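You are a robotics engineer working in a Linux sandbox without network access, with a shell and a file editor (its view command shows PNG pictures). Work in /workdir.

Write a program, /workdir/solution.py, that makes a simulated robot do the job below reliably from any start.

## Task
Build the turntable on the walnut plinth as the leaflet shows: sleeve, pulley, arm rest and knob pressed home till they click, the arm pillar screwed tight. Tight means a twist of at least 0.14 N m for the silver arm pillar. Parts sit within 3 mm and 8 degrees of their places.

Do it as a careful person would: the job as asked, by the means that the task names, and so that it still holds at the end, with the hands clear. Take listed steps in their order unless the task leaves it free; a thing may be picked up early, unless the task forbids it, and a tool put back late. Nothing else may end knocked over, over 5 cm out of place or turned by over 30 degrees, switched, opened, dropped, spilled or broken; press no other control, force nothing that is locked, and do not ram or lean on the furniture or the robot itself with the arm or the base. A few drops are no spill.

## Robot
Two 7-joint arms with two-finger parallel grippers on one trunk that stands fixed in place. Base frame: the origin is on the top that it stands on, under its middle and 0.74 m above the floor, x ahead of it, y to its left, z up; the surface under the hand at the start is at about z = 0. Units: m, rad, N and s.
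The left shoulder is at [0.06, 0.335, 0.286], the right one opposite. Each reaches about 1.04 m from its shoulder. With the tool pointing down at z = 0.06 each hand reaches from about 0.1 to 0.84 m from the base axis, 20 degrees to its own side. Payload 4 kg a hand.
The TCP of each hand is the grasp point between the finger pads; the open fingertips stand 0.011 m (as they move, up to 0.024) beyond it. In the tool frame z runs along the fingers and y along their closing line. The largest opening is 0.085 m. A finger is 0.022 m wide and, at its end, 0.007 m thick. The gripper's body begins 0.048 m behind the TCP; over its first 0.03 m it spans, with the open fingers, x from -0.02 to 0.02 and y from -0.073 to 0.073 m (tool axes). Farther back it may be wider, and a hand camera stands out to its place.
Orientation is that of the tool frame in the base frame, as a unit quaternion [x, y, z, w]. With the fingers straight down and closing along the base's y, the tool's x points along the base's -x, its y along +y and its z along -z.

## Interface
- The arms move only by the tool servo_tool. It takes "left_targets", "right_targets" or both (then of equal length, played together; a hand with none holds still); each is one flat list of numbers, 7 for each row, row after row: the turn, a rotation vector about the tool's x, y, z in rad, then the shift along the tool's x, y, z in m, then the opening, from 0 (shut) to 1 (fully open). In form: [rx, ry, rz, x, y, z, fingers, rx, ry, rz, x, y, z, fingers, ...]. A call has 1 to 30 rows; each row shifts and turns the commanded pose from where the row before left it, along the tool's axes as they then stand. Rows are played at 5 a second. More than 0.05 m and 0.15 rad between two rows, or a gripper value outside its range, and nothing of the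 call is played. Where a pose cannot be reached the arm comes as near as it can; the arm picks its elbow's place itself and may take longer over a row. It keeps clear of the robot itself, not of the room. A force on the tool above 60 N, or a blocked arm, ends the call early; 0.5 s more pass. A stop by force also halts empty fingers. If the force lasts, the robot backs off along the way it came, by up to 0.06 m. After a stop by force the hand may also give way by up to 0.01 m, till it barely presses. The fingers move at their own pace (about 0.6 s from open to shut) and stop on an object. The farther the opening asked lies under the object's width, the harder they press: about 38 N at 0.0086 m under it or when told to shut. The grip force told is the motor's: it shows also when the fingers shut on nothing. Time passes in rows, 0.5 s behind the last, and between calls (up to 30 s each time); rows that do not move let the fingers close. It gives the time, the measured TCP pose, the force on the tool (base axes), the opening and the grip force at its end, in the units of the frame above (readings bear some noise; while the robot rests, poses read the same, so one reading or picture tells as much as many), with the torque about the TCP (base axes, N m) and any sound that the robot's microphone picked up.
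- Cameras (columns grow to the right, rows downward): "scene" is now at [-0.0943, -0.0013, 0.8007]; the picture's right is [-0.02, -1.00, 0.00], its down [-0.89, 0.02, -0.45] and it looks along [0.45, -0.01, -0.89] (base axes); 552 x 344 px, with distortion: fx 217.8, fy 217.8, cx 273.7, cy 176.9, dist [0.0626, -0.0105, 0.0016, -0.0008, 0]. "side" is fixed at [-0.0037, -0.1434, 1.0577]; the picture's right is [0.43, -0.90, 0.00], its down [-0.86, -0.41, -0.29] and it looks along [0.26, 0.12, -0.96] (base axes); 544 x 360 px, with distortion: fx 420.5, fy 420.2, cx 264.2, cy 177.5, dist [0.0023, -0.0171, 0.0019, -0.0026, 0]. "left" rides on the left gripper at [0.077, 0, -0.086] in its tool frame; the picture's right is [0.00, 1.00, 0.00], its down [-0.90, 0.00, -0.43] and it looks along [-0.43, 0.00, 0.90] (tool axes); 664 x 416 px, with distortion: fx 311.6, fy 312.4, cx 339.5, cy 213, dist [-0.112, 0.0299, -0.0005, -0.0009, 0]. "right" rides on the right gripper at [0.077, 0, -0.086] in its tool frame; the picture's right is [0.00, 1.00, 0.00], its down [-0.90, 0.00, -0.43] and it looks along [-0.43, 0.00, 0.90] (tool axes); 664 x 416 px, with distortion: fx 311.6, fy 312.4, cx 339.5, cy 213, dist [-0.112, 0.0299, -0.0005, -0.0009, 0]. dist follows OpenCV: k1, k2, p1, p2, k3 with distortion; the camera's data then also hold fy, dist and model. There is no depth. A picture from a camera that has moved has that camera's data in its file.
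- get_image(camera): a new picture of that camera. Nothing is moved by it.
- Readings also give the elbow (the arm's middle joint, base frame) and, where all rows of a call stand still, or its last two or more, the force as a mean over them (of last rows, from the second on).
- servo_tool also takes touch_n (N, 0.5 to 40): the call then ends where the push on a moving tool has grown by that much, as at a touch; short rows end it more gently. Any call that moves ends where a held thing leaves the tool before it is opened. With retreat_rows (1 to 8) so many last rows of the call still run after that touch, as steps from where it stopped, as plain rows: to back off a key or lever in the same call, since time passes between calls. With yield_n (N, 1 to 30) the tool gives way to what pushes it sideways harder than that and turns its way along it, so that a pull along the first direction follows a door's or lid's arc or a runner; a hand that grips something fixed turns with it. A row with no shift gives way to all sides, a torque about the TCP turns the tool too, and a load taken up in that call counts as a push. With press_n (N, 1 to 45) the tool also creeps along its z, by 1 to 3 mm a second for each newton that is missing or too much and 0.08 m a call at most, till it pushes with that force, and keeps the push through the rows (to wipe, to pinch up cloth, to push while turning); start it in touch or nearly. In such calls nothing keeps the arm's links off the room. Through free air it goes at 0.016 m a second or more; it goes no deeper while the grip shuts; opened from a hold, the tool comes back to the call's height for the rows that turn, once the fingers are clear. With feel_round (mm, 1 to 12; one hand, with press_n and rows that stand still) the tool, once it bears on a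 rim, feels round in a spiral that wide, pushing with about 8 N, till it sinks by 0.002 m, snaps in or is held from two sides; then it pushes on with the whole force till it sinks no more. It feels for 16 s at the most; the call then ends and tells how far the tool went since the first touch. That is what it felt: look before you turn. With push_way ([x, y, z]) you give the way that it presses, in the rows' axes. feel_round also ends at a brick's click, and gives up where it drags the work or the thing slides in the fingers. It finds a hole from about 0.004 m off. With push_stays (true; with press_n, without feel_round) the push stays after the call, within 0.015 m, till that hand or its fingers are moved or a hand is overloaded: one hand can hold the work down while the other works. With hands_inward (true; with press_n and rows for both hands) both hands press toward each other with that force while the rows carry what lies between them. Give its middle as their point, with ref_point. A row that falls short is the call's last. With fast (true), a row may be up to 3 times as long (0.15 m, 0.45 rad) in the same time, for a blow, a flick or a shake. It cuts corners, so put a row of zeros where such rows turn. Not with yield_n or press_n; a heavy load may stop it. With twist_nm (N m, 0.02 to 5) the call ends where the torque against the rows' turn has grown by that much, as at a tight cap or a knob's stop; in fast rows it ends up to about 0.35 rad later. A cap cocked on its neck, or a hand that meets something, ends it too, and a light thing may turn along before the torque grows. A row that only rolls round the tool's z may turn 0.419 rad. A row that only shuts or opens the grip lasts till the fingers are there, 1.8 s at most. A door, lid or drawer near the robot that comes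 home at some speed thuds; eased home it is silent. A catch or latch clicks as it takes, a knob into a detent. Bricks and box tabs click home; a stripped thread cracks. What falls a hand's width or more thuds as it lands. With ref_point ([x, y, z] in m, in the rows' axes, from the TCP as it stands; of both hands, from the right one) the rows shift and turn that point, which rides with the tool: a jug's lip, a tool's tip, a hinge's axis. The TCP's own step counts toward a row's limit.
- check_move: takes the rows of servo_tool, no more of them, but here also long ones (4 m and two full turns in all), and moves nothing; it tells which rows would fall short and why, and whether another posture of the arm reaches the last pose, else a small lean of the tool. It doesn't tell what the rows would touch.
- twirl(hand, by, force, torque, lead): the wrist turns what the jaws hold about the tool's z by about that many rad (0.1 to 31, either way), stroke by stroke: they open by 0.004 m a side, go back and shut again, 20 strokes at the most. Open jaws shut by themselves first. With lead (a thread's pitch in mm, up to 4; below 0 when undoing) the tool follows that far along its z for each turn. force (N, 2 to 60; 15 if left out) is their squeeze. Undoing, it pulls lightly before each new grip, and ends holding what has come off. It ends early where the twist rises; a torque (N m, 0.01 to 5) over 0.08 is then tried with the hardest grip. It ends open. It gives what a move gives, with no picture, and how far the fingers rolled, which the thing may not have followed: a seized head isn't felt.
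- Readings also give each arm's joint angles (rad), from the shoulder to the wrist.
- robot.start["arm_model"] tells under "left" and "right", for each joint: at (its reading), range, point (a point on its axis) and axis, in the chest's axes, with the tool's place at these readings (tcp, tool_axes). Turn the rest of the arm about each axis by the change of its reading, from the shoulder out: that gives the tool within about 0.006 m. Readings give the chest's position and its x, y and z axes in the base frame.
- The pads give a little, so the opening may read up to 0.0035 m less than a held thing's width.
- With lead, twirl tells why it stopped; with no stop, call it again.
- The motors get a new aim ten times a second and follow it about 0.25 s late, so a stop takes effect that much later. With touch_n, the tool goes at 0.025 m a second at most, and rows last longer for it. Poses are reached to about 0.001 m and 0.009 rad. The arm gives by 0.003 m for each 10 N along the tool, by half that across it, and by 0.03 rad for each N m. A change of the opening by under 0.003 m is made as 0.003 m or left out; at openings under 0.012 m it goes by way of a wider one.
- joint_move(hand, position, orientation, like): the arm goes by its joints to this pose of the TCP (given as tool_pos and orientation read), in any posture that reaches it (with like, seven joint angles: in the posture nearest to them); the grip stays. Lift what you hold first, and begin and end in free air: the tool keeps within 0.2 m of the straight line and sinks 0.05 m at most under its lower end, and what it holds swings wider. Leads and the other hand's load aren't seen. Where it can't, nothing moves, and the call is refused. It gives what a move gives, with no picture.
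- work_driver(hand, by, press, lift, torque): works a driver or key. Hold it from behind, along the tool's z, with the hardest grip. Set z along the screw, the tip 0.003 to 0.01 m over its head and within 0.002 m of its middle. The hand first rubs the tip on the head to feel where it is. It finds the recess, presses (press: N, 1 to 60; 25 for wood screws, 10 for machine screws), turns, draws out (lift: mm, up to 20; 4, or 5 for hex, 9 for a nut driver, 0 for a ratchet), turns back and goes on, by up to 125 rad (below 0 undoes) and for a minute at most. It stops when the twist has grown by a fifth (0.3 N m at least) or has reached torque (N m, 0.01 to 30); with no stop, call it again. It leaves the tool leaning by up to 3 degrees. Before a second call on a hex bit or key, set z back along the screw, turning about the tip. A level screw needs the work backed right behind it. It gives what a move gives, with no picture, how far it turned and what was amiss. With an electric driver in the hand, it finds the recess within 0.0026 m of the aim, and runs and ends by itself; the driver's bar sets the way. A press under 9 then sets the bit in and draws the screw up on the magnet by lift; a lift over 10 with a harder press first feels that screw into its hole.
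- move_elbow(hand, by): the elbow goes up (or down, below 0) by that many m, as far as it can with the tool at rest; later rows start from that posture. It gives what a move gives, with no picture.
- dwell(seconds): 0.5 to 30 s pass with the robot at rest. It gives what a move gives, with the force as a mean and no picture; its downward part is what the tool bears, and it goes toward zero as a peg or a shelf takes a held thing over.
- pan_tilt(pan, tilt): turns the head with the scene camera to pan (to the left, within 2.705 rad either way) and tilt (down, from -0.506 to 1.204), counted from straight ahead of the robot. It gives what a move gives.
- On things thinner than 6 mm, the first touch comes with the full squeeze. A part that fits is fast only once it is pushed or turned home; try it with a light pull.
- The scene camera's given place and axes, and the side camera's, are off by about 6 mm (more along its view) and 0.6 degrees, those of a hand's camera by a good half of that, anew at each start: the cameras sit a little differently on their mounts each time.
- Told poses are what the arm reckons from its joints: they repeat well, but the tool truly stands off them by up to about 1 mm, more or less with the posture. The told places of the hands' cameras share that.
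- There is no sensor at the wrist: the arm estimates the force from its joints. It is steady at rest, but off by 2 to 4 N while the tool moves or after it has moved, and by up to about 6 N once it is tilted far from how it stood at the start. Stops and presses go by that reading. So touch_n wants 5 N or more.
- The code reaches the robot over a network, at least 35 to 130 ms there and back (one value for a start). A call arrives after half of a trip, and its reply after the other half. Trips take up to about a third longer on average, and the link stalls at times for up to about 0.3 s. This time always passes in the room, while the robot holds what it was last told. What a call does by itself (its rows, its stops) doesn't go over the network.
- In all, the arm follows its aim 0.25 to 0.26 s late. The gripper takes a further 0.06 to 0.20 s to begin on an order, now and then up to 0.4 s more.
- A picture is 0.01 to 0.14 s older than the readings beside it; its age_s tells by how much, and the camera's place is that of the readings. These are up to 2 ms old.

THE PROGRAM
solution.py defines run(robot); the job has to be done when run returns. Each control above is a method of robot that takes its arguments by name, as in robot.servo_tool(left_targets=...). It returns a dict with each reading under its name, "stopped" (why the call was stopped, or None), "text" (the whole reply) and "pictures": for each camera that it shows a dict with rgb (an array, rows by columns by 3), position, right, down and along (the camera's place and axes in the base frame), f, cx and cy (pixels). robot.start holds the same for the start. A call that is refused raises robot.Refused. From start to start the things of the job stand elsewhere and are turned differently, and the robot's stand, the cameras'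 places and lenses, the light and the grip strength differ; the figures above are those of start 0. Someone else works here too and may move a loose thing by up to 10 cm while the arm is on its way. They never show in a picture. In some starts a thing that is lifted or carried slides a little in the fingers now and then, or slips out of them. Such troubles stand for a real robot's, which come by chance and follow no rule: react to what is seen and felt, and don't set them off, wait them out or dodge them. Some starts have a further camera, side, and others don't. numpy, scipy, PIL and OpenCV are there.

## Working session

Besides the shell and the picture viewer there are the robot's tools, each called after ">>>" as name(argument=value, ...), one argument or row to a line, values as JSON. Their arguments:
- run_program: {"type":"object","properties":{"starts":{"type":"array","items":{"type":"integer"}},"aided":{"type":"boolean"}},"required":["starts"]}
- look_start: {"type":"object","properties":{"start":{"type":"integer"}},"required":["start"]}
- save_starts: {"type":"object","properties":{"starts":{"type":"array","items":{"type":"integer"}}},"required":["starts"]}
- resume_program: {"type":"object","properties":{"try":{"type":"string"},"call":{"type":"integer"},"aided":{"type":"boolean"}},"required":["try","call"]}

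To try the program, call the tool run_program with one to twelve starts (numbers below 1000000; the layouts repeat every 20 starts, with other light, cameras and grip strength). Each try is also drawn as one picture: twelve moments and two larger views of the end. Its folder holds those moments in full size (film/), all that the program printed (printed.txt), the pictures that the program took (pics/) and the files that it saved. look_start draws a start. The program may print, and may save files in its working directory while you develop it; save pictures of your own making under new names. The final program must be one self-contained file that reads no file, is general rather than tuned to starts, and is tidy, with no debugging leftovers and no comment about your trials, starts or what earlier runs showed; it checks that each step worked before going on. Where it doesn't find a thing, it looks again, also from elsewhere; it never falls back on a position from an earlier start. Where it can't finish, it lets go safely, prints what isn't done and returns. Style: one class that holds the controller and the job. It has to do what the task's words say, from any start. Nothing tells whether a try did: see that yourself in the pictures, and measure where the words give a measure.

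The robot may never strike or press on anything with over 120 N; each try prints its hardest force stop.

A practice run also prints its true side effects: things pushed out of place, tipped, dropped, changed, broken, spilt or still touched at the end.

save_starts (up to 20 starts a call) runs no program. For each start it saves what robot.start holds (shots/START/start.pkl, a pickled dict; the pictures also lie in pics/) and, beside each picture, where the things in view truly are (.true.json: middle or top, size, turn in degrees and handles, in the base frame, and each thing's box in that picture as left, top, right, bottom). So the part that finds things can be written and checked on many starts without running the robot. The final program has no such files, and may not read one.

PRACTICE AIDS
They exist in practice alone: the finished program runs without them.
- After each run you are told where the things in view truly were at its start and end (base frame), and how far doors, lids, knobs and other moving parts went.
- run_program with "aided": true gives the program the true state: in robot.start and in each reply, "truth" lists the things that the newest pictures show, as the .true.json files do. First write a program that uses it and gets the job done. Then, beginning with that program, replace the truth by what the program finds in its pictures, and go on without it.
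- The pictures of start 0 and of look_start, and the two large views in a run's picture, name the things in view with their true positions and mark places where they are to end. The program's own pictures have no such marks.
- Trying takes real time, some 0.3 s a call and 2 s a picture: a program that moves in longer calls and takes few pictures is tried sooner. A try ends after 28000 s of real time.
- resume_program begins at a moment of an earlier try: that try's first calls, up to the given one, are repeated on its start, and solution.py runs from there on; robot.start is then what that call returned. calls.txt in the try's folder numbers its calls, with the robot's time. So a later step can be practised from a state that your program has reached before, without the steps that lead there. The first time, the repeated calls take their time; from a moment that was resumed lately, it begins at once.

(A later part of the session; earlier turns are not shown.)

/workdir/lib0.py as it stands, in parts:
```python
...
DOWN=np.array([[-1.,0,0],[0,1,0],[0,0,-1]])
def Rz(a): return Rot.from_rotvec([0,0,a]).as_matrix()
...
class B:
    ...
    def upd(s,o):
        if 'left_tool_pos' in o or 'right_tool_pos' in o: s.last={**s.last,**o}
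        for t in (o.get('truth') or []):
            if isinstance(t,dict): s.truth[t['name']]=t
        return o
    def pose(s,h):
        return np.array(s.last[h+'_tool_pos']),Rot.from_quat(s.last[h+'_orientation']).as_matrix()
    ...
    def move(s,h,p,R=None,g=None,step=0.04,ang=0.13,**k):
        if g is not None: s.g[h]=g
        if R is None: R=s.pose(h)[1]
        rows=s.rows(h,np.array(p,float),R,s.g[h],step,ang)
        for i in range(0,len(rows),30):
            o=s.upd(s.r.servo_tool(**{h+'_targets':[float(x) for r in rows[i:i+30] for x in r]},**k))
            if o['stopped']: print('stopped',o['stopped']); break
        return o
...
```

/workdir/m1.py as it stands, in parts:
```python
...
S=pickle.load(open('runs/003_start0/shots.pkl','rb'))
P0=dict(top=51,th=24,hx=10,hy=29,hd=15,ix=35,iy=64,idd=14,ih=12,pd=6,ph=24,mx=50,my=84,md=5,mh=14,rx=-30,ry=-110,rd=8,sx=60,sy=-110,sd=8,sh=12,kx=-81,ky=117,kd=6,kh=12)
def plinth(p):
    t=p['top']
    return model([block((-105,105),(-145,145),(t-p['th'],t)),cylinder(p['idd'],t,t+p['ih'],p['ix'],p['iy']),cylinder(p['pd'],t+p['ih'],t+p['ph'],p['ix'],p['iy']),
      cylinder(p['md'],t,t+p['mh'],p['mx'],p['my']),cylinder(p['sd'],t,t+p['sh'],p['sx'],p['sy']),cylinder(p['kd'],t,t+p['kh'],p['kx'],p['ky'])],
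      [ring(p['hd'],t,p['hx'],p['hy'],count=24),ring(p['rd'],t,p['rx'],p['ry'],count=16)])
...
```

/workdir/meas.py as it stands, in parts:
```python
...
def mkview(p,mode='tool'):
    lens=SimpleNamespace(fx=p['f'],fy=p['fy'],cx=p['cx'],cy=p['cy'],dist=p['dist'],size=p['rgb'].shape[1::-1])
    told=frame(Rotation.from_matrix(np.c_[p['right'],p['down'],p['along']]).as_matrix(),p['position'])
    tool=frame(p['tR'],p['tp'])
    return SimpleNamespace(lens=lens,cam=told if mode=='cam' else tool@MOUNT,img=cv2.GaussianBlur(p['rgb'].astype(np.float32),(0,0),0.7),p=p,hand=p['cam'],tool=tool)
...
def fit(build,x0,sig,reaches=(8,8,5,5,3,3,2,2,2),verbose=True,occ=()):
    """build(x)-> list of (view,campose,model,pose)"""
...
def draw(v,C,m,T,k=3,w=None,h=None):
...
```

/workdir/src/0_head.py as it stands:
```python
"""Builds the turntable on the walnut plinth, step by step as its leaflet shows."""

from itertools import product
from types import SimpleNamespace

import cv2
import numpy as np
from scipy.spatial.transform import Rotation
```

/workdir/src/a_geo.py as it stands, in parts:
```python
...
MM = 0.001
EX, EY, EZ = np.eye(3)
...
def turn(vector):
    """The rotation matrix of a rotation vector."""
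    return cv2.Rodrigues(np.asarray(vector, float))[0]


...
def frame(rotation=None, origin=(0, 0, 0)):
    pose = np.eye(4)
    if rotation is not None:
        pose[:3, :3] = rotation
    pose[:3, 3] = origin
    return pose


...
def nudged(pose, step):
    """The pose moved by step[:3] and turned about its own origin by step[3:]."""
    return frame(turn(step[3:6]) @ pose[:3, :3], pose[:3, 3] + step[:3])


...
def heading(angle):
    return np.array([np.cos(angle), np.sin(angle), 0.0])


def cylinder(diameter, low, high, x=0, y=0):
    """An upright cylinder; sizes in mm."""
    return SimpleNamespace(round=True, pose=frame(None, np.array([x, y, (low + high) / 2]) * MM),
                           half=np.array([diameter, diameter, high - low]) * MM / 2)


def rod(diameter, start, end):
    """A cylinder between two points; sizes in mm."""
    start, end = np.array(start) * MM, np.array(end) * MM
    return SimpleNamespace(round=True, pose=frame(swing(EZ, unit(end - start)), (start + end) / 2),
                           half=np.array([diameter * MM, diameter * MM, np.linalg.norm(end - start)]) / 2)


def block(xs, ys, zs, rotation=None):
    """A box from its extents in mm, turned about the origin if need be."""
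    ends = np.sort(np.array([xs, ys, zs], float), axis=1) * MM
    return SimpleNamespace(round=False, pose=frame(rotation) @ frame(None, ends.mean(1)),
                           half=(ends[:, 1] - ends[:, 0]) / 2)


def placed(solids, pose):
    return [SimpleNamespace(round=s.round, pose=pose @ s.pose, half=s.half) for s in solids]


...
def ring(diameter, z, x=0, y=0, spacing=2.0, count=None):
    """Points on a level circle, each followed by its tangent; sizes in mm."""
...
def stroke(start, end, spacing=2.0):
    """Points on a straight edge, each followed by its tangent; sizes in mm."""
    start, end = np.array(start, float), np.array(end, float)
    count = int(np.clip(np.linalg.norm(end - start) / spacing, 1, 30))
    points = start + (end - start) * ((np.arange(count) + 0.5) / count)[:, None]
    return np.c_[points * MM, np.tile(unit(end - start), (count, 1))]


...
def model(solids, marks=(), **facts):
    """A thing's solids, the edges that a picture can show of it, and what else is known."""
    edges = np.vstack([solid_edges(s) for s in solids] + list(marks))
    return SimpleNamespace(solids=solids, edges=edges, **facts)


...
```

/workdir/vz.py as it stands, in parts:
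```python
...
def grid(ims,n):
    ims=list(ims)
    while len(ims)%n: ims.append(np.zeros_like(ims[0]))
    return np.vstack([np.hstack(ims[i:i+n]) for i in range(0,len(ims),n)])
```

View /workdir/v/a.png

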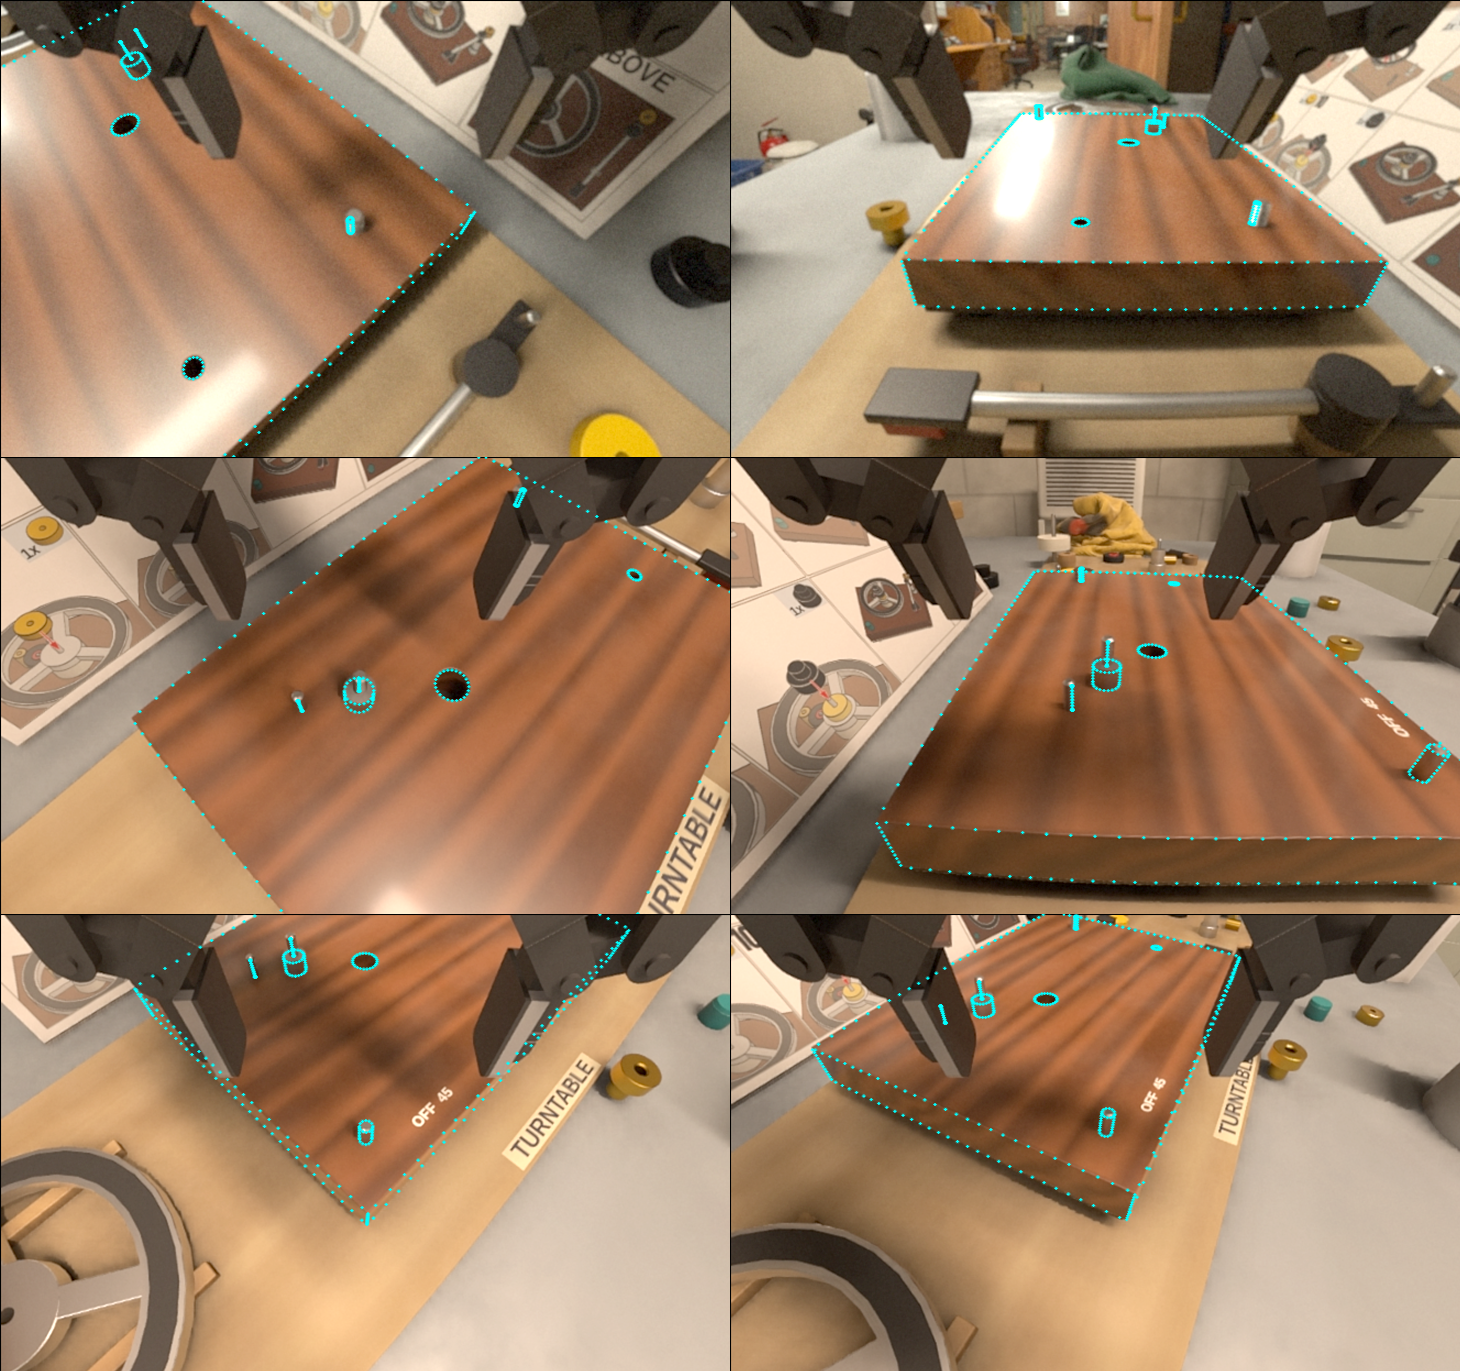

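```bash
cd /workdir; cat > m2.py <<'EOF'
exec(open('m1.py').read().split('for mode')[0])
P0.update(top=51,th=26,hx=8,hy=27,hd=16,ix=34.8,iy=62.8,idd=14,ih=11,pd=6,ph=24,mx=50,my=84,md=5,mh=13,rx=-30,ry=-112,sx=58,sy=-112,sd=8,sh=12,kx=-80,ky=120,kh=13)
V=[mkview(S[i],'cam') for i in range(36)]
keys=list(P0); cache={}
def build(x):
    k=tuple(x[24:])
    if k not in cache: cache[k]=plinth(dict(zip(keys,x[24:])))
    m=cache[k]; out=[]
    for v in V[20:35]:
        j=0 if v.hand=='right' else 1
        out.append((v,cam(v,x),m,frame(None,[0.347,0.08,0])))
    return out
def cam(v,x):
    j=0 if v.hand=='right' else 1
    return frame(None,[.35,0,.05])@nudged(np.eye(4),x[12+6*j:18+6*j])@frame(None,[-.35,0,-.05])@v.cam@nudged(np.eye(4),x[6*j:6*j+6])
x0=np.r_[np.array([0,-3,1,-9.4,1.5,-1,1.5,-1.8,-3.7,1.7,-4,1.7,-.8,-2.2,0,0,0,0,-.7,-.5,0,0,0,-2])*1e-3,list(P0.values())]
sig=np.r_[([.003]*3+[.006]*3)*2,[.002,.002,.0005,.002,.002,.002]*2,[1]*len(P0)]
x,s=fit(build,x0,sig,(3,3,2,2,2,2,1.5,1.5))
print(x[:24].reshape(4,6)*1e3); print({k:round(float(a),2) for k,a in zip(keys,x[24:])})
cams=[cam(v,x) for v in V]; pickle.dump(cams,open('cams003.pkl','wb'))
T={t['name']:t for t in S[0]['truth']}
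for p in S: T.update({t['name']:t for t in p['truth']})
ims=[]
def part(name,ids,f,P,z0,R=None,w=55):
    c=np.array(T[name]['centre']); keys=list(P)
    def build(y):
        m=f(**dict(zip(keys,y[5:])))
        if R is None: pose=frame(None,[c[0]+y[0],c[1]+y[1],z0+y[2]*0.05])
        else: pose=frame(turn([0,0,y[3]])@R@turn([0,0,y[4]]),c+y[:3]*[1,1,.2])
        return [(V[i],cams[i],m,pose) for i in ids]
    y0=np.r_[0,0,0,0,0,list(P.values())]
    y,s=fit(build,y0,[.002]*3+[.05,.2]+[1e-3]*len(P),(6,5,4,3),verbose=False)
    y,s=fit(build,y,[.002]*3+[.05,.2]+[1]*len(P),(4,3,3,2,2,2,1.5,1.5))
    print(name,y[:5]*1e3,{k:round(float(a),2) for k,a in zip(keys,y[5:])})
    for b in build(y)[:2]: ims.append(draw(*b,k=140/w,w=w)[:280,:280])
part('cream drive hub',[1,0,6,7,20,4,5],lambda a,b,c,d,e:model([cylinder(7,0,a),cylinder(d,a,b),cylinder(e,b,c)]),dict(a=22,b=40,c=74,d=52,e=6),0.009,w=80)
part('black record weight',[3,2,21,22],lambda a,b,d,e:model([cylinder(d,0,a),cylinder(e,a,b)]),dict(a=16,b=28,d=42,e=22),0.0)
part('yellow singles adapter',[4,5,20,21,22],lambda a,d,e:model([cylinder(d,0,a)],[ring(e,a,count=16)]),dict(a=10,d=38,e=7),0.009)
part('rubber idler wheel',[6,7,8,23],lambda a,d,e,f:model([cylinder(d,0,a)],[ring(e,a,count=16),ring(f,a,count=24)]),dict(a=12,d=35,e=6.5,f=16),0.009)
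part('silver arm pillar',[9,23,8,10,6],lambda a,b,c,d,e,f:model([cylinder(d,0,a,),cylinder(e,a,b),cylinder(f,b,c)]),dict(a=12,b=36,c=48,d=26,e=20,f=6),0.009,w=70)
part('teal speed knob',[14,15,24,25],lambda a,d:model([cylinder(d,0,a)]),dict(a=18,d=24),0.0)
part('brass bearing sleeve',[17,16,29,33,32],lambda a,b,d,e,f:model([cylinder(e,0,a),cylinder(d,a,b)],[ring(f,b,count=16)]),dict(a=15,b=27,d=28,e=15,f=9),0.0)
part('brass counterweight',[18,19,14,24],lambda a,d,e:model([cylinder(d,0,a)],[ring(e,a,count=16)]),dict(a=12,d=26,e=6),0.0)
part('brass motor pulley',[10,8,23,9,12],lambda a,d,e:model([cylinder(d,-a/2,a/2)],[ring(e,a/2,count=16),ring(e,-a/2,count=16)]),dict(a=21,d=16,e=5.5),0,turn([0,0,np.radians(2)])@turn([0,np.pi/2,0]))
cv2.imwrite('v/a.png',vz.grid(ims,5))
EOF
time python3 m2.py
```

```text
n 2902 rms 0.317 inl 0.745
[[ 0.1017 -3.0119  1.1063 -8.5139  1.4496 -1.2074]
 [ 1.9571 -1.0115 -4.5206  3.1855 -3.6467  1.5677]
 [-0.6687 -2.2779  0.4148  0.2606  0.206   0.74  ]
 [-1.3347 -0.8369 -0.4253 -1.6945  1.3036 -2.4479]]
{'top': 51.04, 'th': 26.01, 'hx': 7.91, 'hy': 27.01, 'hd': 16.17, 'ix': 34.93, 'iy': 62.85, 'idd': 13.76, 'ih': 11.09, 'pd': 5.14, 'ph': 24.59, 'mx': 51.01, 'my': 84.11, 'md': 4.18, 'mh': 12.25, 'rx': -30.13, 'ry': -111.89, 'rd': 8.15, 'sx': 57.78, 'sy': -111.77, 'sd': 6.42, 'sh': 12.14, 'kx': -80.02, 'ky': 119.92, 'kd': 5.86, 'kh': 12.99}
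n 947 rms 0.269 inl 0.854
cream drive hub [ 0.5052 -0.1693  0.885   0.      0.    ] {'a': 21.85, 'b': 40.01, 'c': 73.09, 'd': 52.17, 'e': 6.86}
n 697 rms 0.303 inl 0.508
black record weight [-0.005   0.1156 -3.2671  0.      0.    ] {'a': 15.56, 'b': 28.12, 'd': 41.45, 'e': 21.57}
n 533 rms 0.351 inl 0.694
yellow singles adapter [-0.0133 -0.0364  2.7036  0.      0.    ] {'a': 10.13, 'd': 37.67, 'e': 6.94}
n 402 rms 0.356 inl 0.627
rubber idler wheel [ 0.0579 -0.0715 -1.3733  0.      0.    ] {'a': 12.0, 'd': 34.86, 'e': 6.07, 'f': 16.04}
n 779 rms 0.404 inl 0.591
silver arm pillar [ 0.5452 -0.1937 -3.9953  0.      0.    ] {'a': 13.09, 'b': 34.47, 'c': 47.12, 'd': 25.71, 'e': 19.88, 'f': 5.7}
n 300 rms 0.414 inl 0.56
teal speed knob [ 0.1387 -0.129   0.3966  0.      0.    ] {'a': 18.0, 'd': 22.88}
n 530 rms 0.334 inl 0.723
brass bearing sleeve [-0.4164 -0.0841  0.5974  0.      0.    ] {'a': 15.84, 'b': 27.11, 'd': 27.13, 'e': 15.23, 'f': 9.6}
n 322 rms 0.296 inl 0.767
brass counterweight [ 0.1374 -0.1965 -0.2321  0.      0.    ] {'a': 12.0, 'd': 25.35, 'e': 5.83}
n 390 rms 0.344 inl 0.695
brass motor pulley [ 0.5002 -0.4416 -3.4848 -3.1274 -0.0612] {'a': 21.0, 'd': 15.6, 'e': 5.31}
real	0m3.348s
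user	0m4.244s
sys	0m0.136s
```

View /workdir/v/a.png

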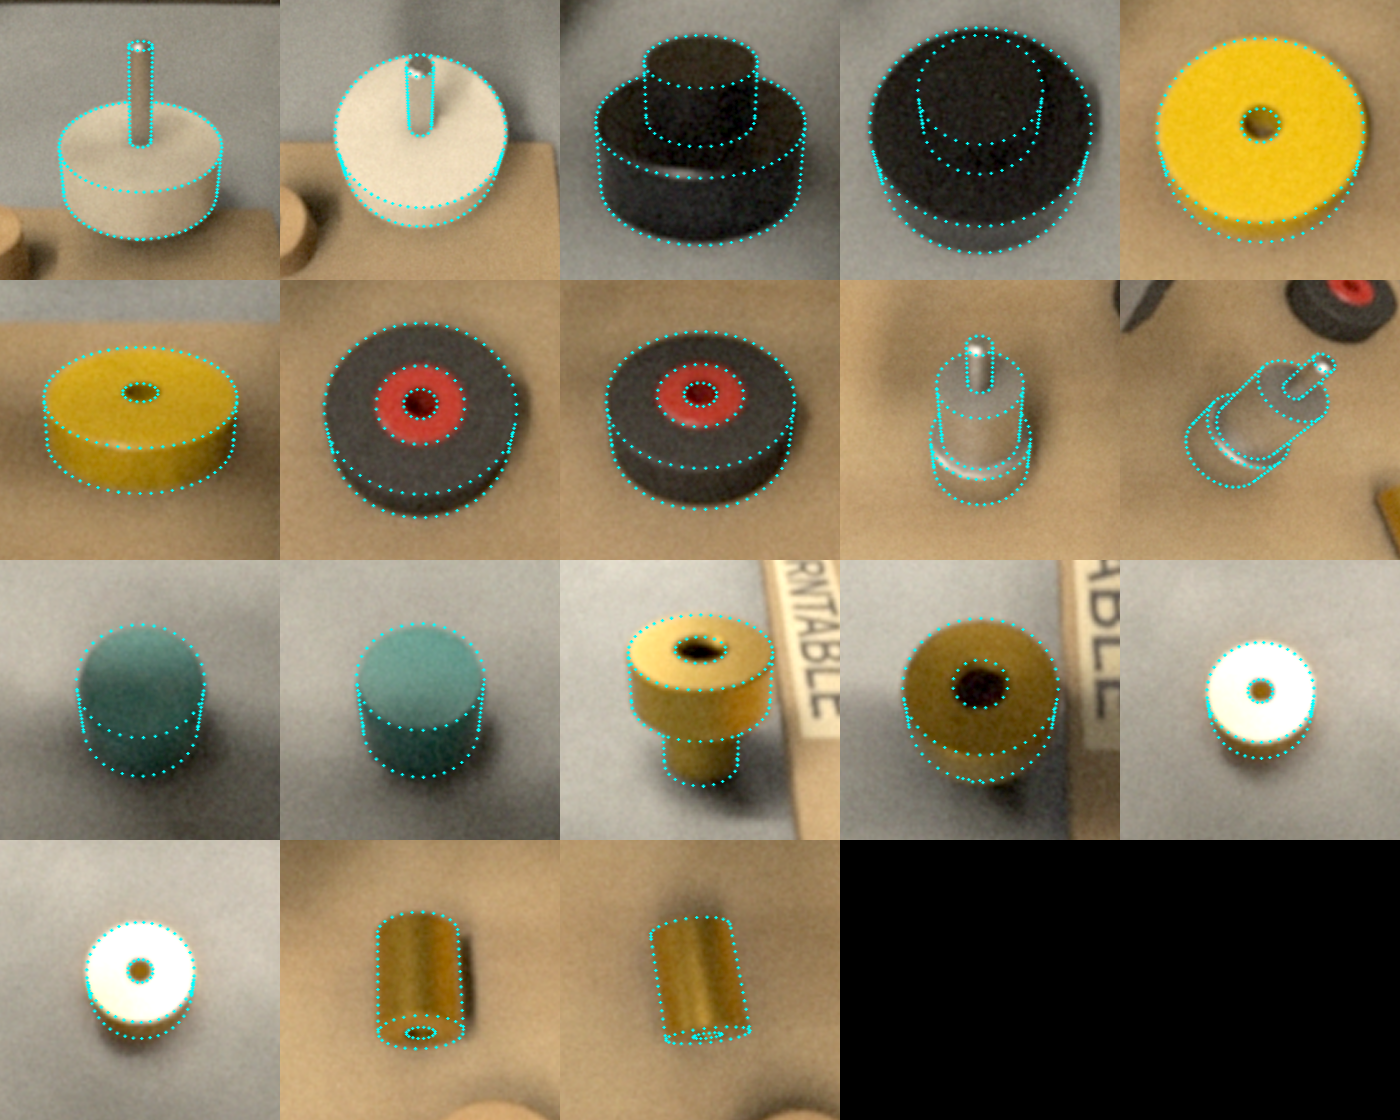

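```bash
cd /workdir
cat > m3.py <<'EOF'
exec(open('meas.py').read())
S=pickle.load(open('runs/003_start0/shots.pkl','rb')); V=[mkview(p) for p in S]; cams=pickle.load(open('cams003.pkl','rb'))
O=np.array([0.347,0.08,0])
def pl(i,uv,z):
    v=V[i]; K=np.array([[v.lens.fx,0,v.lens.cx],[0,v.lens.fy,v.lens.cy],[0,0,1]])
    q=cv2.undistortPoints(np.array([[[663-uv[0],415-uv[1]]]],float),K,v.lens.dist).ravel(); d=cams[i][:3,:3]@np.r_[q,1]; c=cams[i][:3,3]
    return ((c+d*(z*MM-c[2])/d[2]-O)*1e3).round(1)
print('collars',pl(23,(444,288),25),pl(24,(231,323),25),pl(20,(543,179),30))
ims=[]
def go(ids,f,P,pose,show,k=2,w=130,h=80,R=(6,5,4,3,3,2,2,1.5,1.5),sg=1.5,occ=()):
    keys=list(P)
    def build(y):
        m=f(**dict(zip(keys,y))); return [(V[i],cams[i],m,pose) for i in ids]
    y,s=fit(build,list(P.values()),[sg]*len(P),R,occ=occ)
    print({k:round(float(a),2) for k,a in zip(keys,y)})
    for j in show: ims.append(cv2.resize(draw(*build(y)[j],k=k,w=w,h=h),(700,430)))
def arm(x,y,d,z0,z1,td,tz,h0,h1,hw,hz0,hz1,t1,tw,tz0,tz1,px,pd,pz,c0,c1,cw,cz):
    return model([cylinder(d,z0,z1,x,y),rod(td,(x-11,y,tz),(x+h1,y,tz)),block((x+h0,x+h1),(y-hw,y+hw),(hz0,hz1)),block((x+11,x+t1),(y-tw,y+tw),(tz0,tz1)),cylinder(pd,tz1,pz,x+px,y),block((x+c0,x+c1),(y-cw,y+cw),(cz,hz0))])
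go([21,22,25,20,23,24,27,29],arm,dict(x=58,y=-195,d=24,z0=23,z1=43,td=8,tz=35,h0=-152,h1=-122,hw=9,hz0=32,hz1=39,t1=40,tw=6,tz0=26,tz1=32,px=31,pd=5,pz=45,c0=-148,c1=-131,cw=6,cz=24),frame(None,O),[1,2],k=2,w=190,h=116)
def platter(x,y,d,a,b,c,e,hw,bore,z):
    marks=[ring(a,z,x,y,count=72),ring(b,z,x,y,count=72),ring(c,z,x,y,count=72),ring(e,z,x,y,count=48),ring(bore,z,x,y,count=16)]
    for k in range(3):
        u=heading(k*2*np.pi/3); n=np.cross(EZ,u)
        marks+=[stroke([x,y,z]+u*26+s*hw*n,[x,y,z]+u*66+s*hw*n) for s in(-1,1)]
    return model([cylinder(d,17,z,x,y)],marks)
go([34,35],platter,dict(x=-12,y=300,d=179,a=173,b=146,c=136,e=52,hw=8,bore=7.5,z=27),frame(None,O),[0],w=230,h=141,R=(3,3,2,2,2))
def rest(x,y,a,pd,pl_,d,top,fw,ft,fz):
    R=turn([0,0,a*0.02+np.radians(-52)])@turn([0,np.pi/2,0]); T=frame(R,np.array([x,y,8])*MM)@frame(None,[0,0,-.031])
    return model(placed([cylinder(pd,0,pl_),cylinder(d,pl_,top)],T))
go([12,10],rest,dict(x=-108,y=-456,a=0,pd=8,pl_=12,d=16,top=52,fw=9,ft=3,fz=62),frame(None,O),[0],k=8,w=60,h=37)
def col(x,y,d,z,b): return model([cylinder(d,9,z,x,y)],[ring(b,z,x,y,count=20)])
go([23,24,25,8,10,16],col,dict(x=-106,y=-255,d=32,z=25,b=17),frame(None,O),[0],k=5,w=90,h=55,sg=3,R=(12,10,8,6,5,4,3,2,2))
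go([20,4,5,0,1],col,dict(x=88,y=-320,d=24,z=32,b=9),frame(None,O),[0],k=5,w=90,h=55,sg=3,R=(12,10,8,6,5,4,3,2,2))
cv2.imwrite('v/a.png',vz.grid(ims,2))
EOF
time python3 m3.py
```

```text
collars [-110.5 -254.    25. ] [-111.1 -254.8   25. ] [  90.2 -322.6   30. ]
n 2256 rms 0.358 inl 0.63
{'x': 57.93, 'y': -195.11, 'd': 23.6, 'z0': 21.34, 'z1': 40.25, 'td': 2.65, 'tz': 34.63, 'h0': -151.9, 'h1': -120.14, 'hw': 8.68, 'hz0': 32.08, 'hz1': 36.24, 't1': 39.73, 'tw': 6.57, 'tz0': 24.08, 'tz1': 28.07, 'px': 29.15, 'pd': 5.93, 'pz': 44.18, 'c0': -149.46, 'c1': -130.24, 'cw': 6.98, 'cz': 22.29}
n 964 rms 0.357 inl 0.779
{'x': -11.59, 'y': 300.0, 'd': 179.79, 'a': 174.23, 'b': 144.59, 'c': 136.08, 'e': 51.96, 'hw': 8.0, 'bore': 7.17, 'z': 26.04}
n 236 rms 0.244 inl 0.653
{'x': -107.89, 'y': -456.84, 'a': -0.15, 'pd': 7.56, 'pl_': 11.58, 'd': 15.44, 'top': 51.51, 'fw': 9.0, 'ft': 3.0, 'fz': 62.0}
n 502 rms 0.616 inl 0.267
{'x': -107.55, 'y': -255.02, 'd': 25.3, 'z': 25.94, 'b': 25.21}
n 521 rms 0.403 inl 0.645
{'x': 88.18, 'y': -320.1, 'd': 25.78, 'z': 32.99, 'b': 9.02}
real	0m1.548s
user	0m2.419s
sys	0m0.128s
```

View /workdir/v/a.png

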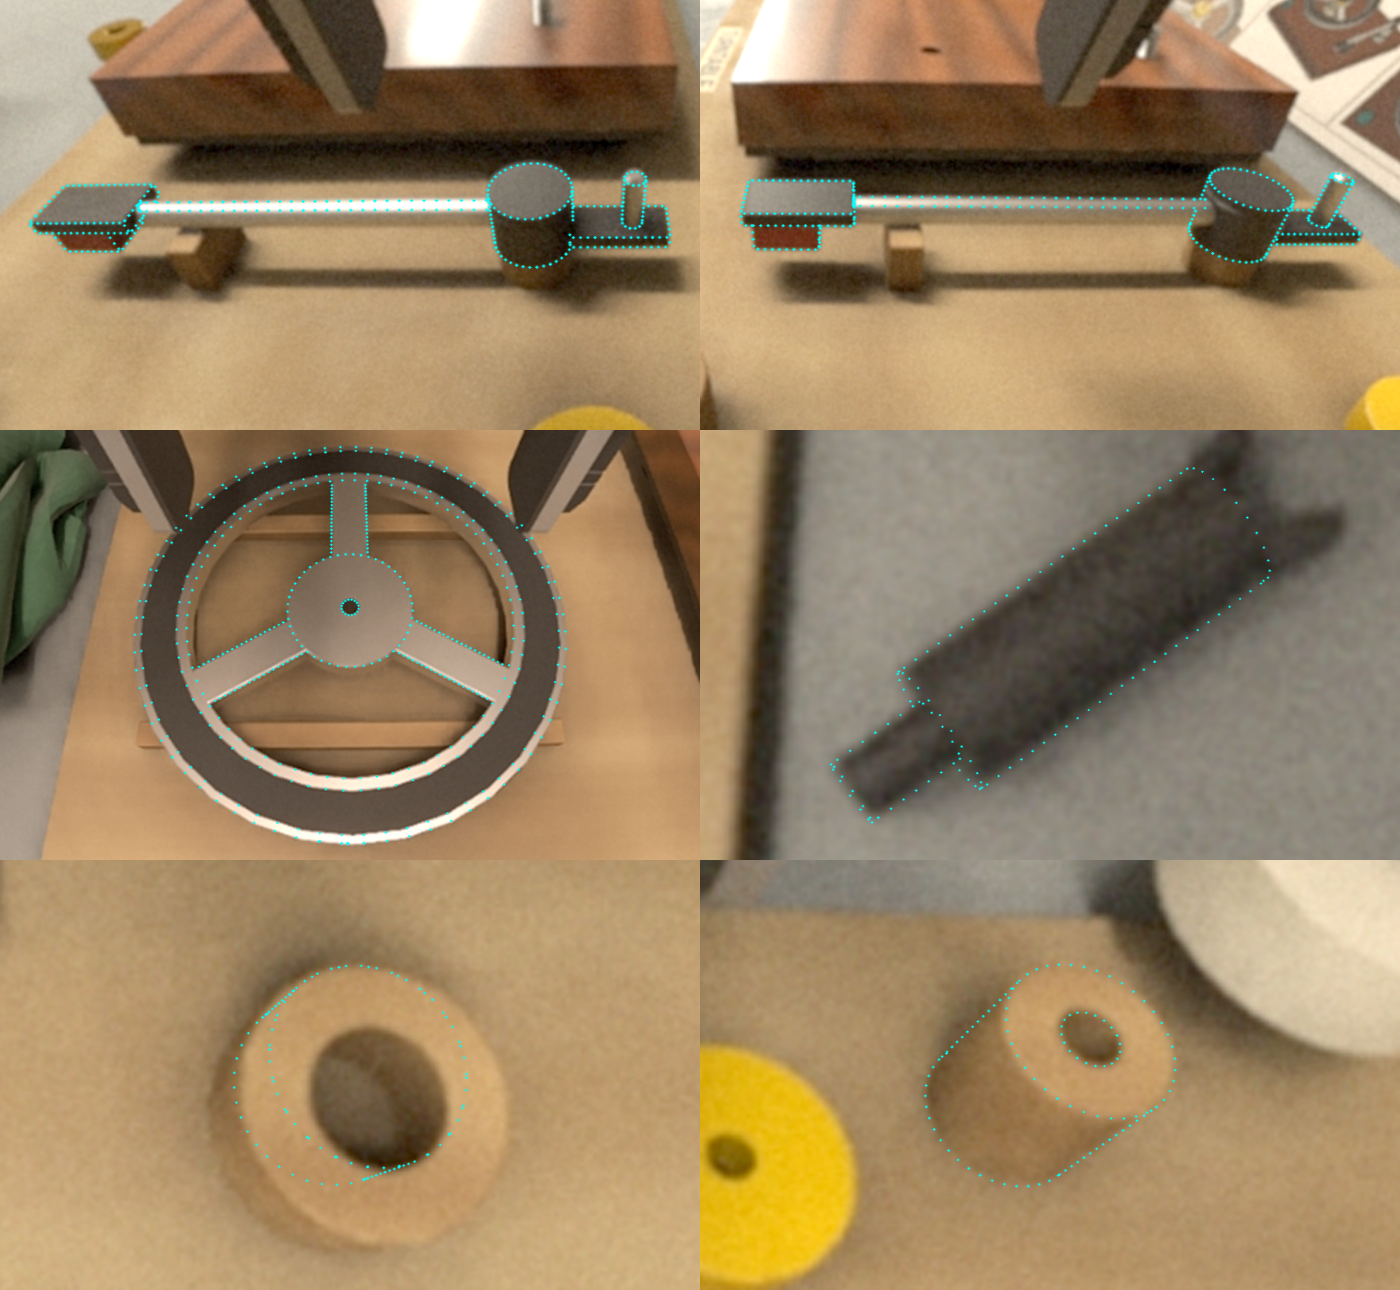

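```bash
cd /workdir
cp lib0.py solution.py; cat >> solution.py <<'EOF'
def run(robot):
    np.set_printoptions(precision=2,suppress=True,linewidth=200)
    b=B(robot); h='right'
    R=Rz(np.pi/2)@DOWN
    b.move(h,[0.36,-0.22,0.15],R)
    p0,R0=b.pose(h)
    def show(t):
        p,R1=b.pose(h); print(t,(R.T@(p-p0))*1e3,Rot.from_matrix(R.T@R1).as_rotvec()*1e3,b.last[h+'_contact_force'],b.last['time_s'])
    show('0')
    def st(rows,t,**k):
        o=b.upd(robot.servo_tool(right_targets=[float(x) for r in rows for x in r],**k)); show(t); return o
    for i in range(2): st([[0,0,0,0,0,0,1]],'zero')
    for i in range(6): st([[0,0,0,0.0003,0,0,1]],'x.3')
    for i in range(4): st([[0,0,0,-0.0003,0,0,1]],'x-.3')
    for i in range(4): st([[0,0,0,0,0.0005,0,1]],'y.5')
    for i in range(3): st([[0.003,0,0,0,0,0,1]],'rx3')
    for i in range(3):
        st([[0,0,0,0,0,0.02,1]]*2,'z40'); st([[0,0,0,0,0,-0.02,1]]*2,'z-40')
    st([[0,0,0,0,0,0.002,1]]*20,'z40slow')
    b.upd(robot.dwell(seconds=1)); show('dwell')
    for p,y in (([0.3,-0.15,0.15],2.5),([0.25,-0.55,0.15],1.5),([0.1,-0.62,0.15],1.5),([0.5,-0.3,0.15],2.5),([0.36,0.15,0.15],3.0),([0.12,-0.09,0.15],3.0),([0.36,-0.2,0.15],2.5)):
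        b.move('left',[0.3,0.55,0.3],Rz(-1)@DOWN) if p[1]>0 else 0
        b.move(h,p,Rz(y)@DOWN); print(b.pose(h)[0]-p,b.last['right_joint angles'],b.last['right_elbow'],b.last['time_s'])
    t=time.time()
    o=b.upd(robot.joint_move(hand=h,position=[0.36,-0.2,0.15],orientation=b.last['right_orientation'],like=[0.4,0.1,0,2,0,1,0]))
    print(b.last['right_joint angles'],b.last['right_elbow'],b.last['time_s'],time.time()-t)
EOF
```

```text
(no output)
```

>>> run_program(
  starts=[0],
)

```text
start 0: the program ran to its end; ended at 54 s after 37 calls; force stops 0; side effects: none; picture: runs/005_start0/film.png
truly, at the start (base frame, m): walnut plinth middle [0.347, 0.08, 0.042], turned -90.0 degrees; rubber idler wheel middle [0.363, -0.302, 0.015], turned -78.0 degrees; brass counterweight middle [0.086, -0.139, 0.006], turned -73.0 degrees; yellow singles adapter middle [0.422, -0.188, 0.014], turned -131.0 degrees; black record weight middle [0.546, -0.18, 0.014], turned -45.0 degrees; cream drive hub middle [0.46, -0.289, 0.046], turned -136.0 degrees; spoked platter middle [0.335, 0.38, 0.022], turned -90.0 degrees; tonearm middle [0.349, -0.115, 0.033], turned -90.0 degrees; brass bearing sleeve middle [0.178, 0.029, 0.014], turned 92.0 degrees; brass motor pulley middle [0.273, -0.292, 0.017], turned -88.0 degrees; black arm rest middle [0.239, -0.376, 0.008], turned 38.0 degrees; teal speed knob middle [0.146, -0.106, 0.009], turned -118.0 degrees; silver arm pillar middle [0.3, -0.24, 0.033], turned -90.0 degrees; turntable leaflet middle [0.613, 0.087, 0.133], turned -92.0 degrees; turntable project board middle [0.335, 0.08, 0.017], turned -90.0 degrees; yellow t-shirt middle [0.384, -0.45, 0.035], its own corners (two of the hem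, then the upper outer ends) [[0.303, -0.445, 0.002], [0.379, -0.427, 0.001], [0.4, -0.548, 0.001], [0.323, -0.377, 0.003]], the middle of its top edge [0.476, -0.503, 0.002], 17% lying open
truly, at the end (base frame, m): walnut plinth middle [0.347, 0.08, 0.042], turned -90.0 degrees; rubber idler wheel middle [0.363, -0.302, 0.015], turned -78.0 degrees; brass counterweight middle [0.086, -0.139, 0.006], turned -73.0 degrees; yellow singles adapter middle [0.422, -0.188, 0.014], turned -131.0 degrees; black record weight middle [0.546, -0.18, 0.014], turned -45.0 degrees; cream drive hub middle [0.46, -0.289, 0.046], turned -136.0 degrees; spoked platter middle [0.335, 0.38, 0.022], turned -90.0 degrees; tonearm middle [0.349, -0.115, 0.033], turned -90.0 degrees; brass bearing sleeve middle [0.178, 0.029, 0.014], turned 92.0 degrees; brass motor pulley middle [0.273, -0.292, 0.017], turned -88.0 degrees; black arm rest middle [0.239, -0.376, 0.008], turned 38.0 degrees; teal speed knob middle [0.146, -0.106, 0.009], turned -118.0 degrees; silver arm pillar middle [0.3, -0.24, 0.033], turned -90.0 degrees; yellow t-shirt middle [0.384, -0.45, 0.035], its own corners (two of the hem, then the upper outer ends) [[0.303, -0.445, 0.002], [0.379, -0.427, 0.001], [0.4, -0.548, 0.001], [0.323, -0.377, 0.003]], the middle of its top edge [0.476, -0.503, 0.002], 17% lying open; green shorts middle [0.364, 0.614, 0.033], its own corners (two of the hem, then the upper outer ends) [[0.354, 0.568, 0.001], [0.484, 0.577, 0.001], [0.483, 0.682, 0.006], [0.334, 0.707, 0.002]], the middle of its top edge [0.44, 0.634, 0.001], 18% lying open; turntable project board middle [0.335, 0.08, 0.017], turned -90.0 degrees
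1
zero [-0.1 -0.2 -0.2] [-4.24  1.41 -0.  ] [1.0, -1.3, 2.6] 3.9
zero [-0.1 -0.2 -0.2] [-4.24  1.41 -0.  ] [1.0, -1.4, 2.4] 4.6
x.3 [-0.1 -0.2 -0.2] [-4.24  1.41 -0.  ] [1.1, -1.4, 2.6] 5.3
x.3 [ 0.9 -0.3 -0.1] [-4.24  1.41 -0.  ] [0.8, -0.3, 2.1] 6.1
x.3 [ 0.8 -0.3 -0.2] [-4.24  1.41 -0.  ] [0.8, -0.5, 2.1] 6.8
x.3 [ 0.8 -0.3 -0.2] [-4.24  1.41 -0.  ] [0.9, -0.6, 2.2] 7.6
x.3 [ 0.8 -0.3 -0.2] [-4.24  1.41 -0.  ] [1.0, -0.4, 2.3] 8.3
x.3 [ 1.8 -0.3 -0.1] [-4.24  1.41 -0.  ] [0.1, -0.2, 1.1] 9.1
x-.3 [ 1.7 -0.4  0. ] [-4.24  1.41 -0.  ] [0.1, 0.0, 0.9] 9.8
x-.3 [ 0.8 -0.3  0. ] [-4.24  1.41 -0.  ] [-0.2, -1.1, 1.1] 10.5
x-.3 [ 0.8 -0.3  0. ] [-4.24  1.41 -0.  ] [-0.2, -1.2, 1.2] 11.3
x-.3 [ 0.8 -0.3  0. ] [-4.24  1.41 -0.  ] [-0.3, -1.3, 1.3] 12.0
y.5 [ 0.8 -0.3  0. ] [-4.24  1.41 -0.  ] [-0.3, -1.3, 1.2] 12.7
y.5 [0.8 0.1 0.1] [-4.24  1.41  1.41] [0.2, -2.2, 1.1] 13.5
y.5 [ 0.7  0.5 -0.2] [-4.24  1.41 -0.  ] [0.3, -0.6, 0.0] 14.2
y.5 [1.1 1.5 0.1] [-4.24  1.41 -0.  ] [0.4, -0.4, 0.3] 15.0
rx3 [ 1.   1.4 -0.1] [-4.24  1.41 -0.  ] [0.7, -0.4, 0.5] 15.7
rx3 [0.9 1.5 0. ] [ 4.24  1.41 -0.  ] [0.9, -1.5, 0.5] 16.4
rx3 [ 1.   1.5 -0.1] [ 4.24  1.41 -0.  ] [0.6, -1.5, 0.8] 17.2
z40 [ 0.   1.2 40.4] [4.24 1.41 2.83] [1.3, -1.6, 0.3] 18.1
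z-40 [ 0.5  1.8 -0.3] [ 7.07  1.41 -0.  ] [0.1, -1.2, -0.8] 19.1
z40 [ 0.6  1.  40. ] [ 5.66  2.83 -0.  ] [0.2, 0.1, 1.5] 20.0
z-40 [ 0.7  1.4 -0.4] [ 8.49 -0.   -0.  ] [-0.6, -0.5, 0.7] 20.9
z40 [ 0.5  0.6 39.9] [ 5.66  2.83 -0.  ] [0.7, -1.5, 1.5] 21.9
z-40 [ 0.5  2.  -0.8] [ 5.66 -0.   -0.  ] [-0.5, -0.1, 0.7] 22.8
z40slow [ 0.6  1.2 39.7] [ 5.66 -0.   -0.  ] [-0.4, -1.5, 2.3] 27.3
dwell [ 0.5  1.1 39.6] [ 5.66 -0.   -0.  ] [-0.3, -1.4, 2.3] 28.9
[ 0.03 -0.04 -0.02] [-0.182, 1.576, -2.173, 2.203, 1.194, 2.051, 3.065] [0.4711, -0.421, 0.2891] 30.4
[ 0.04  0.21 -0.01] [-0.679, 1.546, -2.339, 2.395, 0.951, 2.046, 3.06] [0.377, -0.6069, 0.3011] 32.0
[ 0.17  0.25 -0.01] [-0.78, 1.541, -2.398, 2.435, 0.874, 2.049, 3.065] [0.347, -0.6371, 0.3029] 32.9
[-0.23 -0.07 -0.01] [-0.775, 1.539, -2.395, 2.435, 0.874, 2.046, 3.061] [0.349, -0.6358, 0.3031] 33.6
[-0.06 -0.35 -0.01] [-0.171, 1.536, -2.248, 2.279, 1.07, 2.047, 3.061] [0.4719, -0.4167, 0.3051] 38.8
[ 0. -0.  0.] [0.607, 1.45, -2.229, 2.325, 1.005, 1.941, 3.058] [0.412, -0.105, 0.342] 41.5
[-0.19  0.09  0.  ] [0.463, 1.524, -2.328, 2.339, 0.963, 2.049, 3.058] [0.4431, -0.1571, 0.31] 43.2
[0.59, 0.271, 0.23, 2.131, -0.096, 0.749, -0.552] [0.1579, -0.271, 0.691] 54.2 7.61041259765625
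```

```bash
cd /workdir; cat runs/005_start0/printed.txt | head -32
```

```text
0 [0. 0. 0.] [-1.41 -1.41 -2.83] [1.2, -1.2, 2.4] 3.1
zero [-0.1 -0.2 -0.2] [-4.24  1.41 -0.  ] [1.0, -1.3, 2.6] 3.9
zero [-0.1 -0.2 -0.2] [-4.24  1.41 -0.  ] [1.0, -1.4, 2.4] 4.6
x.3 [-0.1 -0.2 -0.2] [-4.24  1.41 -0.  ] [1.1, -1.4, 2.6] 5.3
x.3 [ 0.9 -0.3 -0.1] [-4.24  1.41 -0.  ] [0.8, -0.3, 2.1] 6.1
x.3 [ 0.8 -0.3 -0.2] [-4.24  1.41 -0.  ] [0.8, -0.5, 2.1] 6.8
x.3 [ 0.8 -0.3 -0.2] [-4.24  1.41 -0.  ] [0.9, -0.6, 2.2] 7.6
x.3 [ 0.8 -0.3 -0.2] [-4.24  1.41 -0.  ] [1.0, -0.4, 2.3] 8.3
x.3 [ 1.8 -0.3 -0.1] [-4.24  1.41 -0.  ] [0.1, -0.2, 1.1] 9.1
x-.3 [ 1.7 -0.4  0. ] [-4.24  1.41 -0.  ] [0.1, 0.0, 0.9] 9.8
x-.3 [ 0.8 -0.3  0. ] [-4.24  1.41 -0.  ] [-0.2, -1.1, 1.1] 10.5
x-.3 [ 0.8 -0.3  0. ] [-4.24  1.41 -0.  ] [-0.2, -1.2, 1.2] 11.3
x-.3 [ 0.8 -0.3  0. ] [-4.24  1.41 -0.  ] [-0.3, -1.3, 1.3] 12.0
y.5 [ 0.8 -0.3  0. ] [-4.24  1.41 -0.  ] [-0.3, -1.3, 1.2] 12.7
y.5 [0.8 0.1 0.1] [-4.24  1.41  1.41] [0.2, -2.2, 1.1] 13.5
y.5 [ 0.7  0.5 -0.2] [-4.24  1.41 -0.  ] [0.3, -0.6, 0.0] 14.2
y.5 [1.1 1.5 0.1] [-4.24  1.41 -0.  ] [0.4, -0.4, 0.3] 15.0
rx3 [ 1.   1.4 -0.1] [-4.24  1.41 -0.  ] [0.7, -0.4, 0.5] 15.7
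rx3 [0.9 1.5 0. ] [ 4.24  1.41 -0.  ] [0.9, -1.5, 0.5] 16.4
rx3 [ 1.   1.5 -0.1] [ 4.24  1.41 -0.  ] [0.6, -1.5, 0.8] 17.2
z40 [ 0.   1.2 40.4] [4.24 1.41 2.83] [1.3, -1.6, 0.3] 18.1
z-40 [ 0.5  1.8 -0.3] [ 7.07  1.41 -0.  ] [0.1, -1.2, -0.8] 19.1
z40 [ 0.6  1.  40. ] [ 5.66  2.83 -0.  ] [0.2, 0.1, 1.5] 20.0
z-40 [ 0.7  1.4 -0.4] [ 8.49 -0.   -0.  ] [-0.6, -0.5, 0.7] 20.9
z40 [ 0.5  0.6 39.9] [ 5.66  2.83 -0.  ] [0.7, -1.5, 1.5] 21.9
z-40 [ 0.5  2.  -0.8] [ 5.66 -0.   -0.  ] [-0.5, -0.1, 0.7] 22.8
z40slow [ 0.6  1.2 39.7] [ 5.66 -0.   -0.  ] [-0.4, -1.5, 2.3] 27.3
dwell [ 0.5  1.1 39.6] [ 5.66 -0.   -0.  ] [-0.3, -1.4, 2.3] 28.9
[ 0.03 -0.04 -0.02] [-0.182, 1.576, -2.173, 2.203, 1.194, 2.051, 3.065] [0.4711, -0.421, 0.2891] 30.4
[ 0.04  0.21 -0.01] [-0.679, 1.546, -2.339, 2.395, 0.951, 2.046, 3.06] [0.377, -0.6069, 0.3011] 32.0
[ 0.17  0.25 -0.01] [-0.78, 1.541, -2.398, 2.435, 0.874, 2.049, 3.065] [0.347, -0.6371, 0.3029] 32.9
[-0.23 -0.07 -0.01] [-0.775, 1.539, -2.395, 2.435, 0.874, 2.046, 3.061] [0.349, -0.6358, 0.3031] 33.6
```

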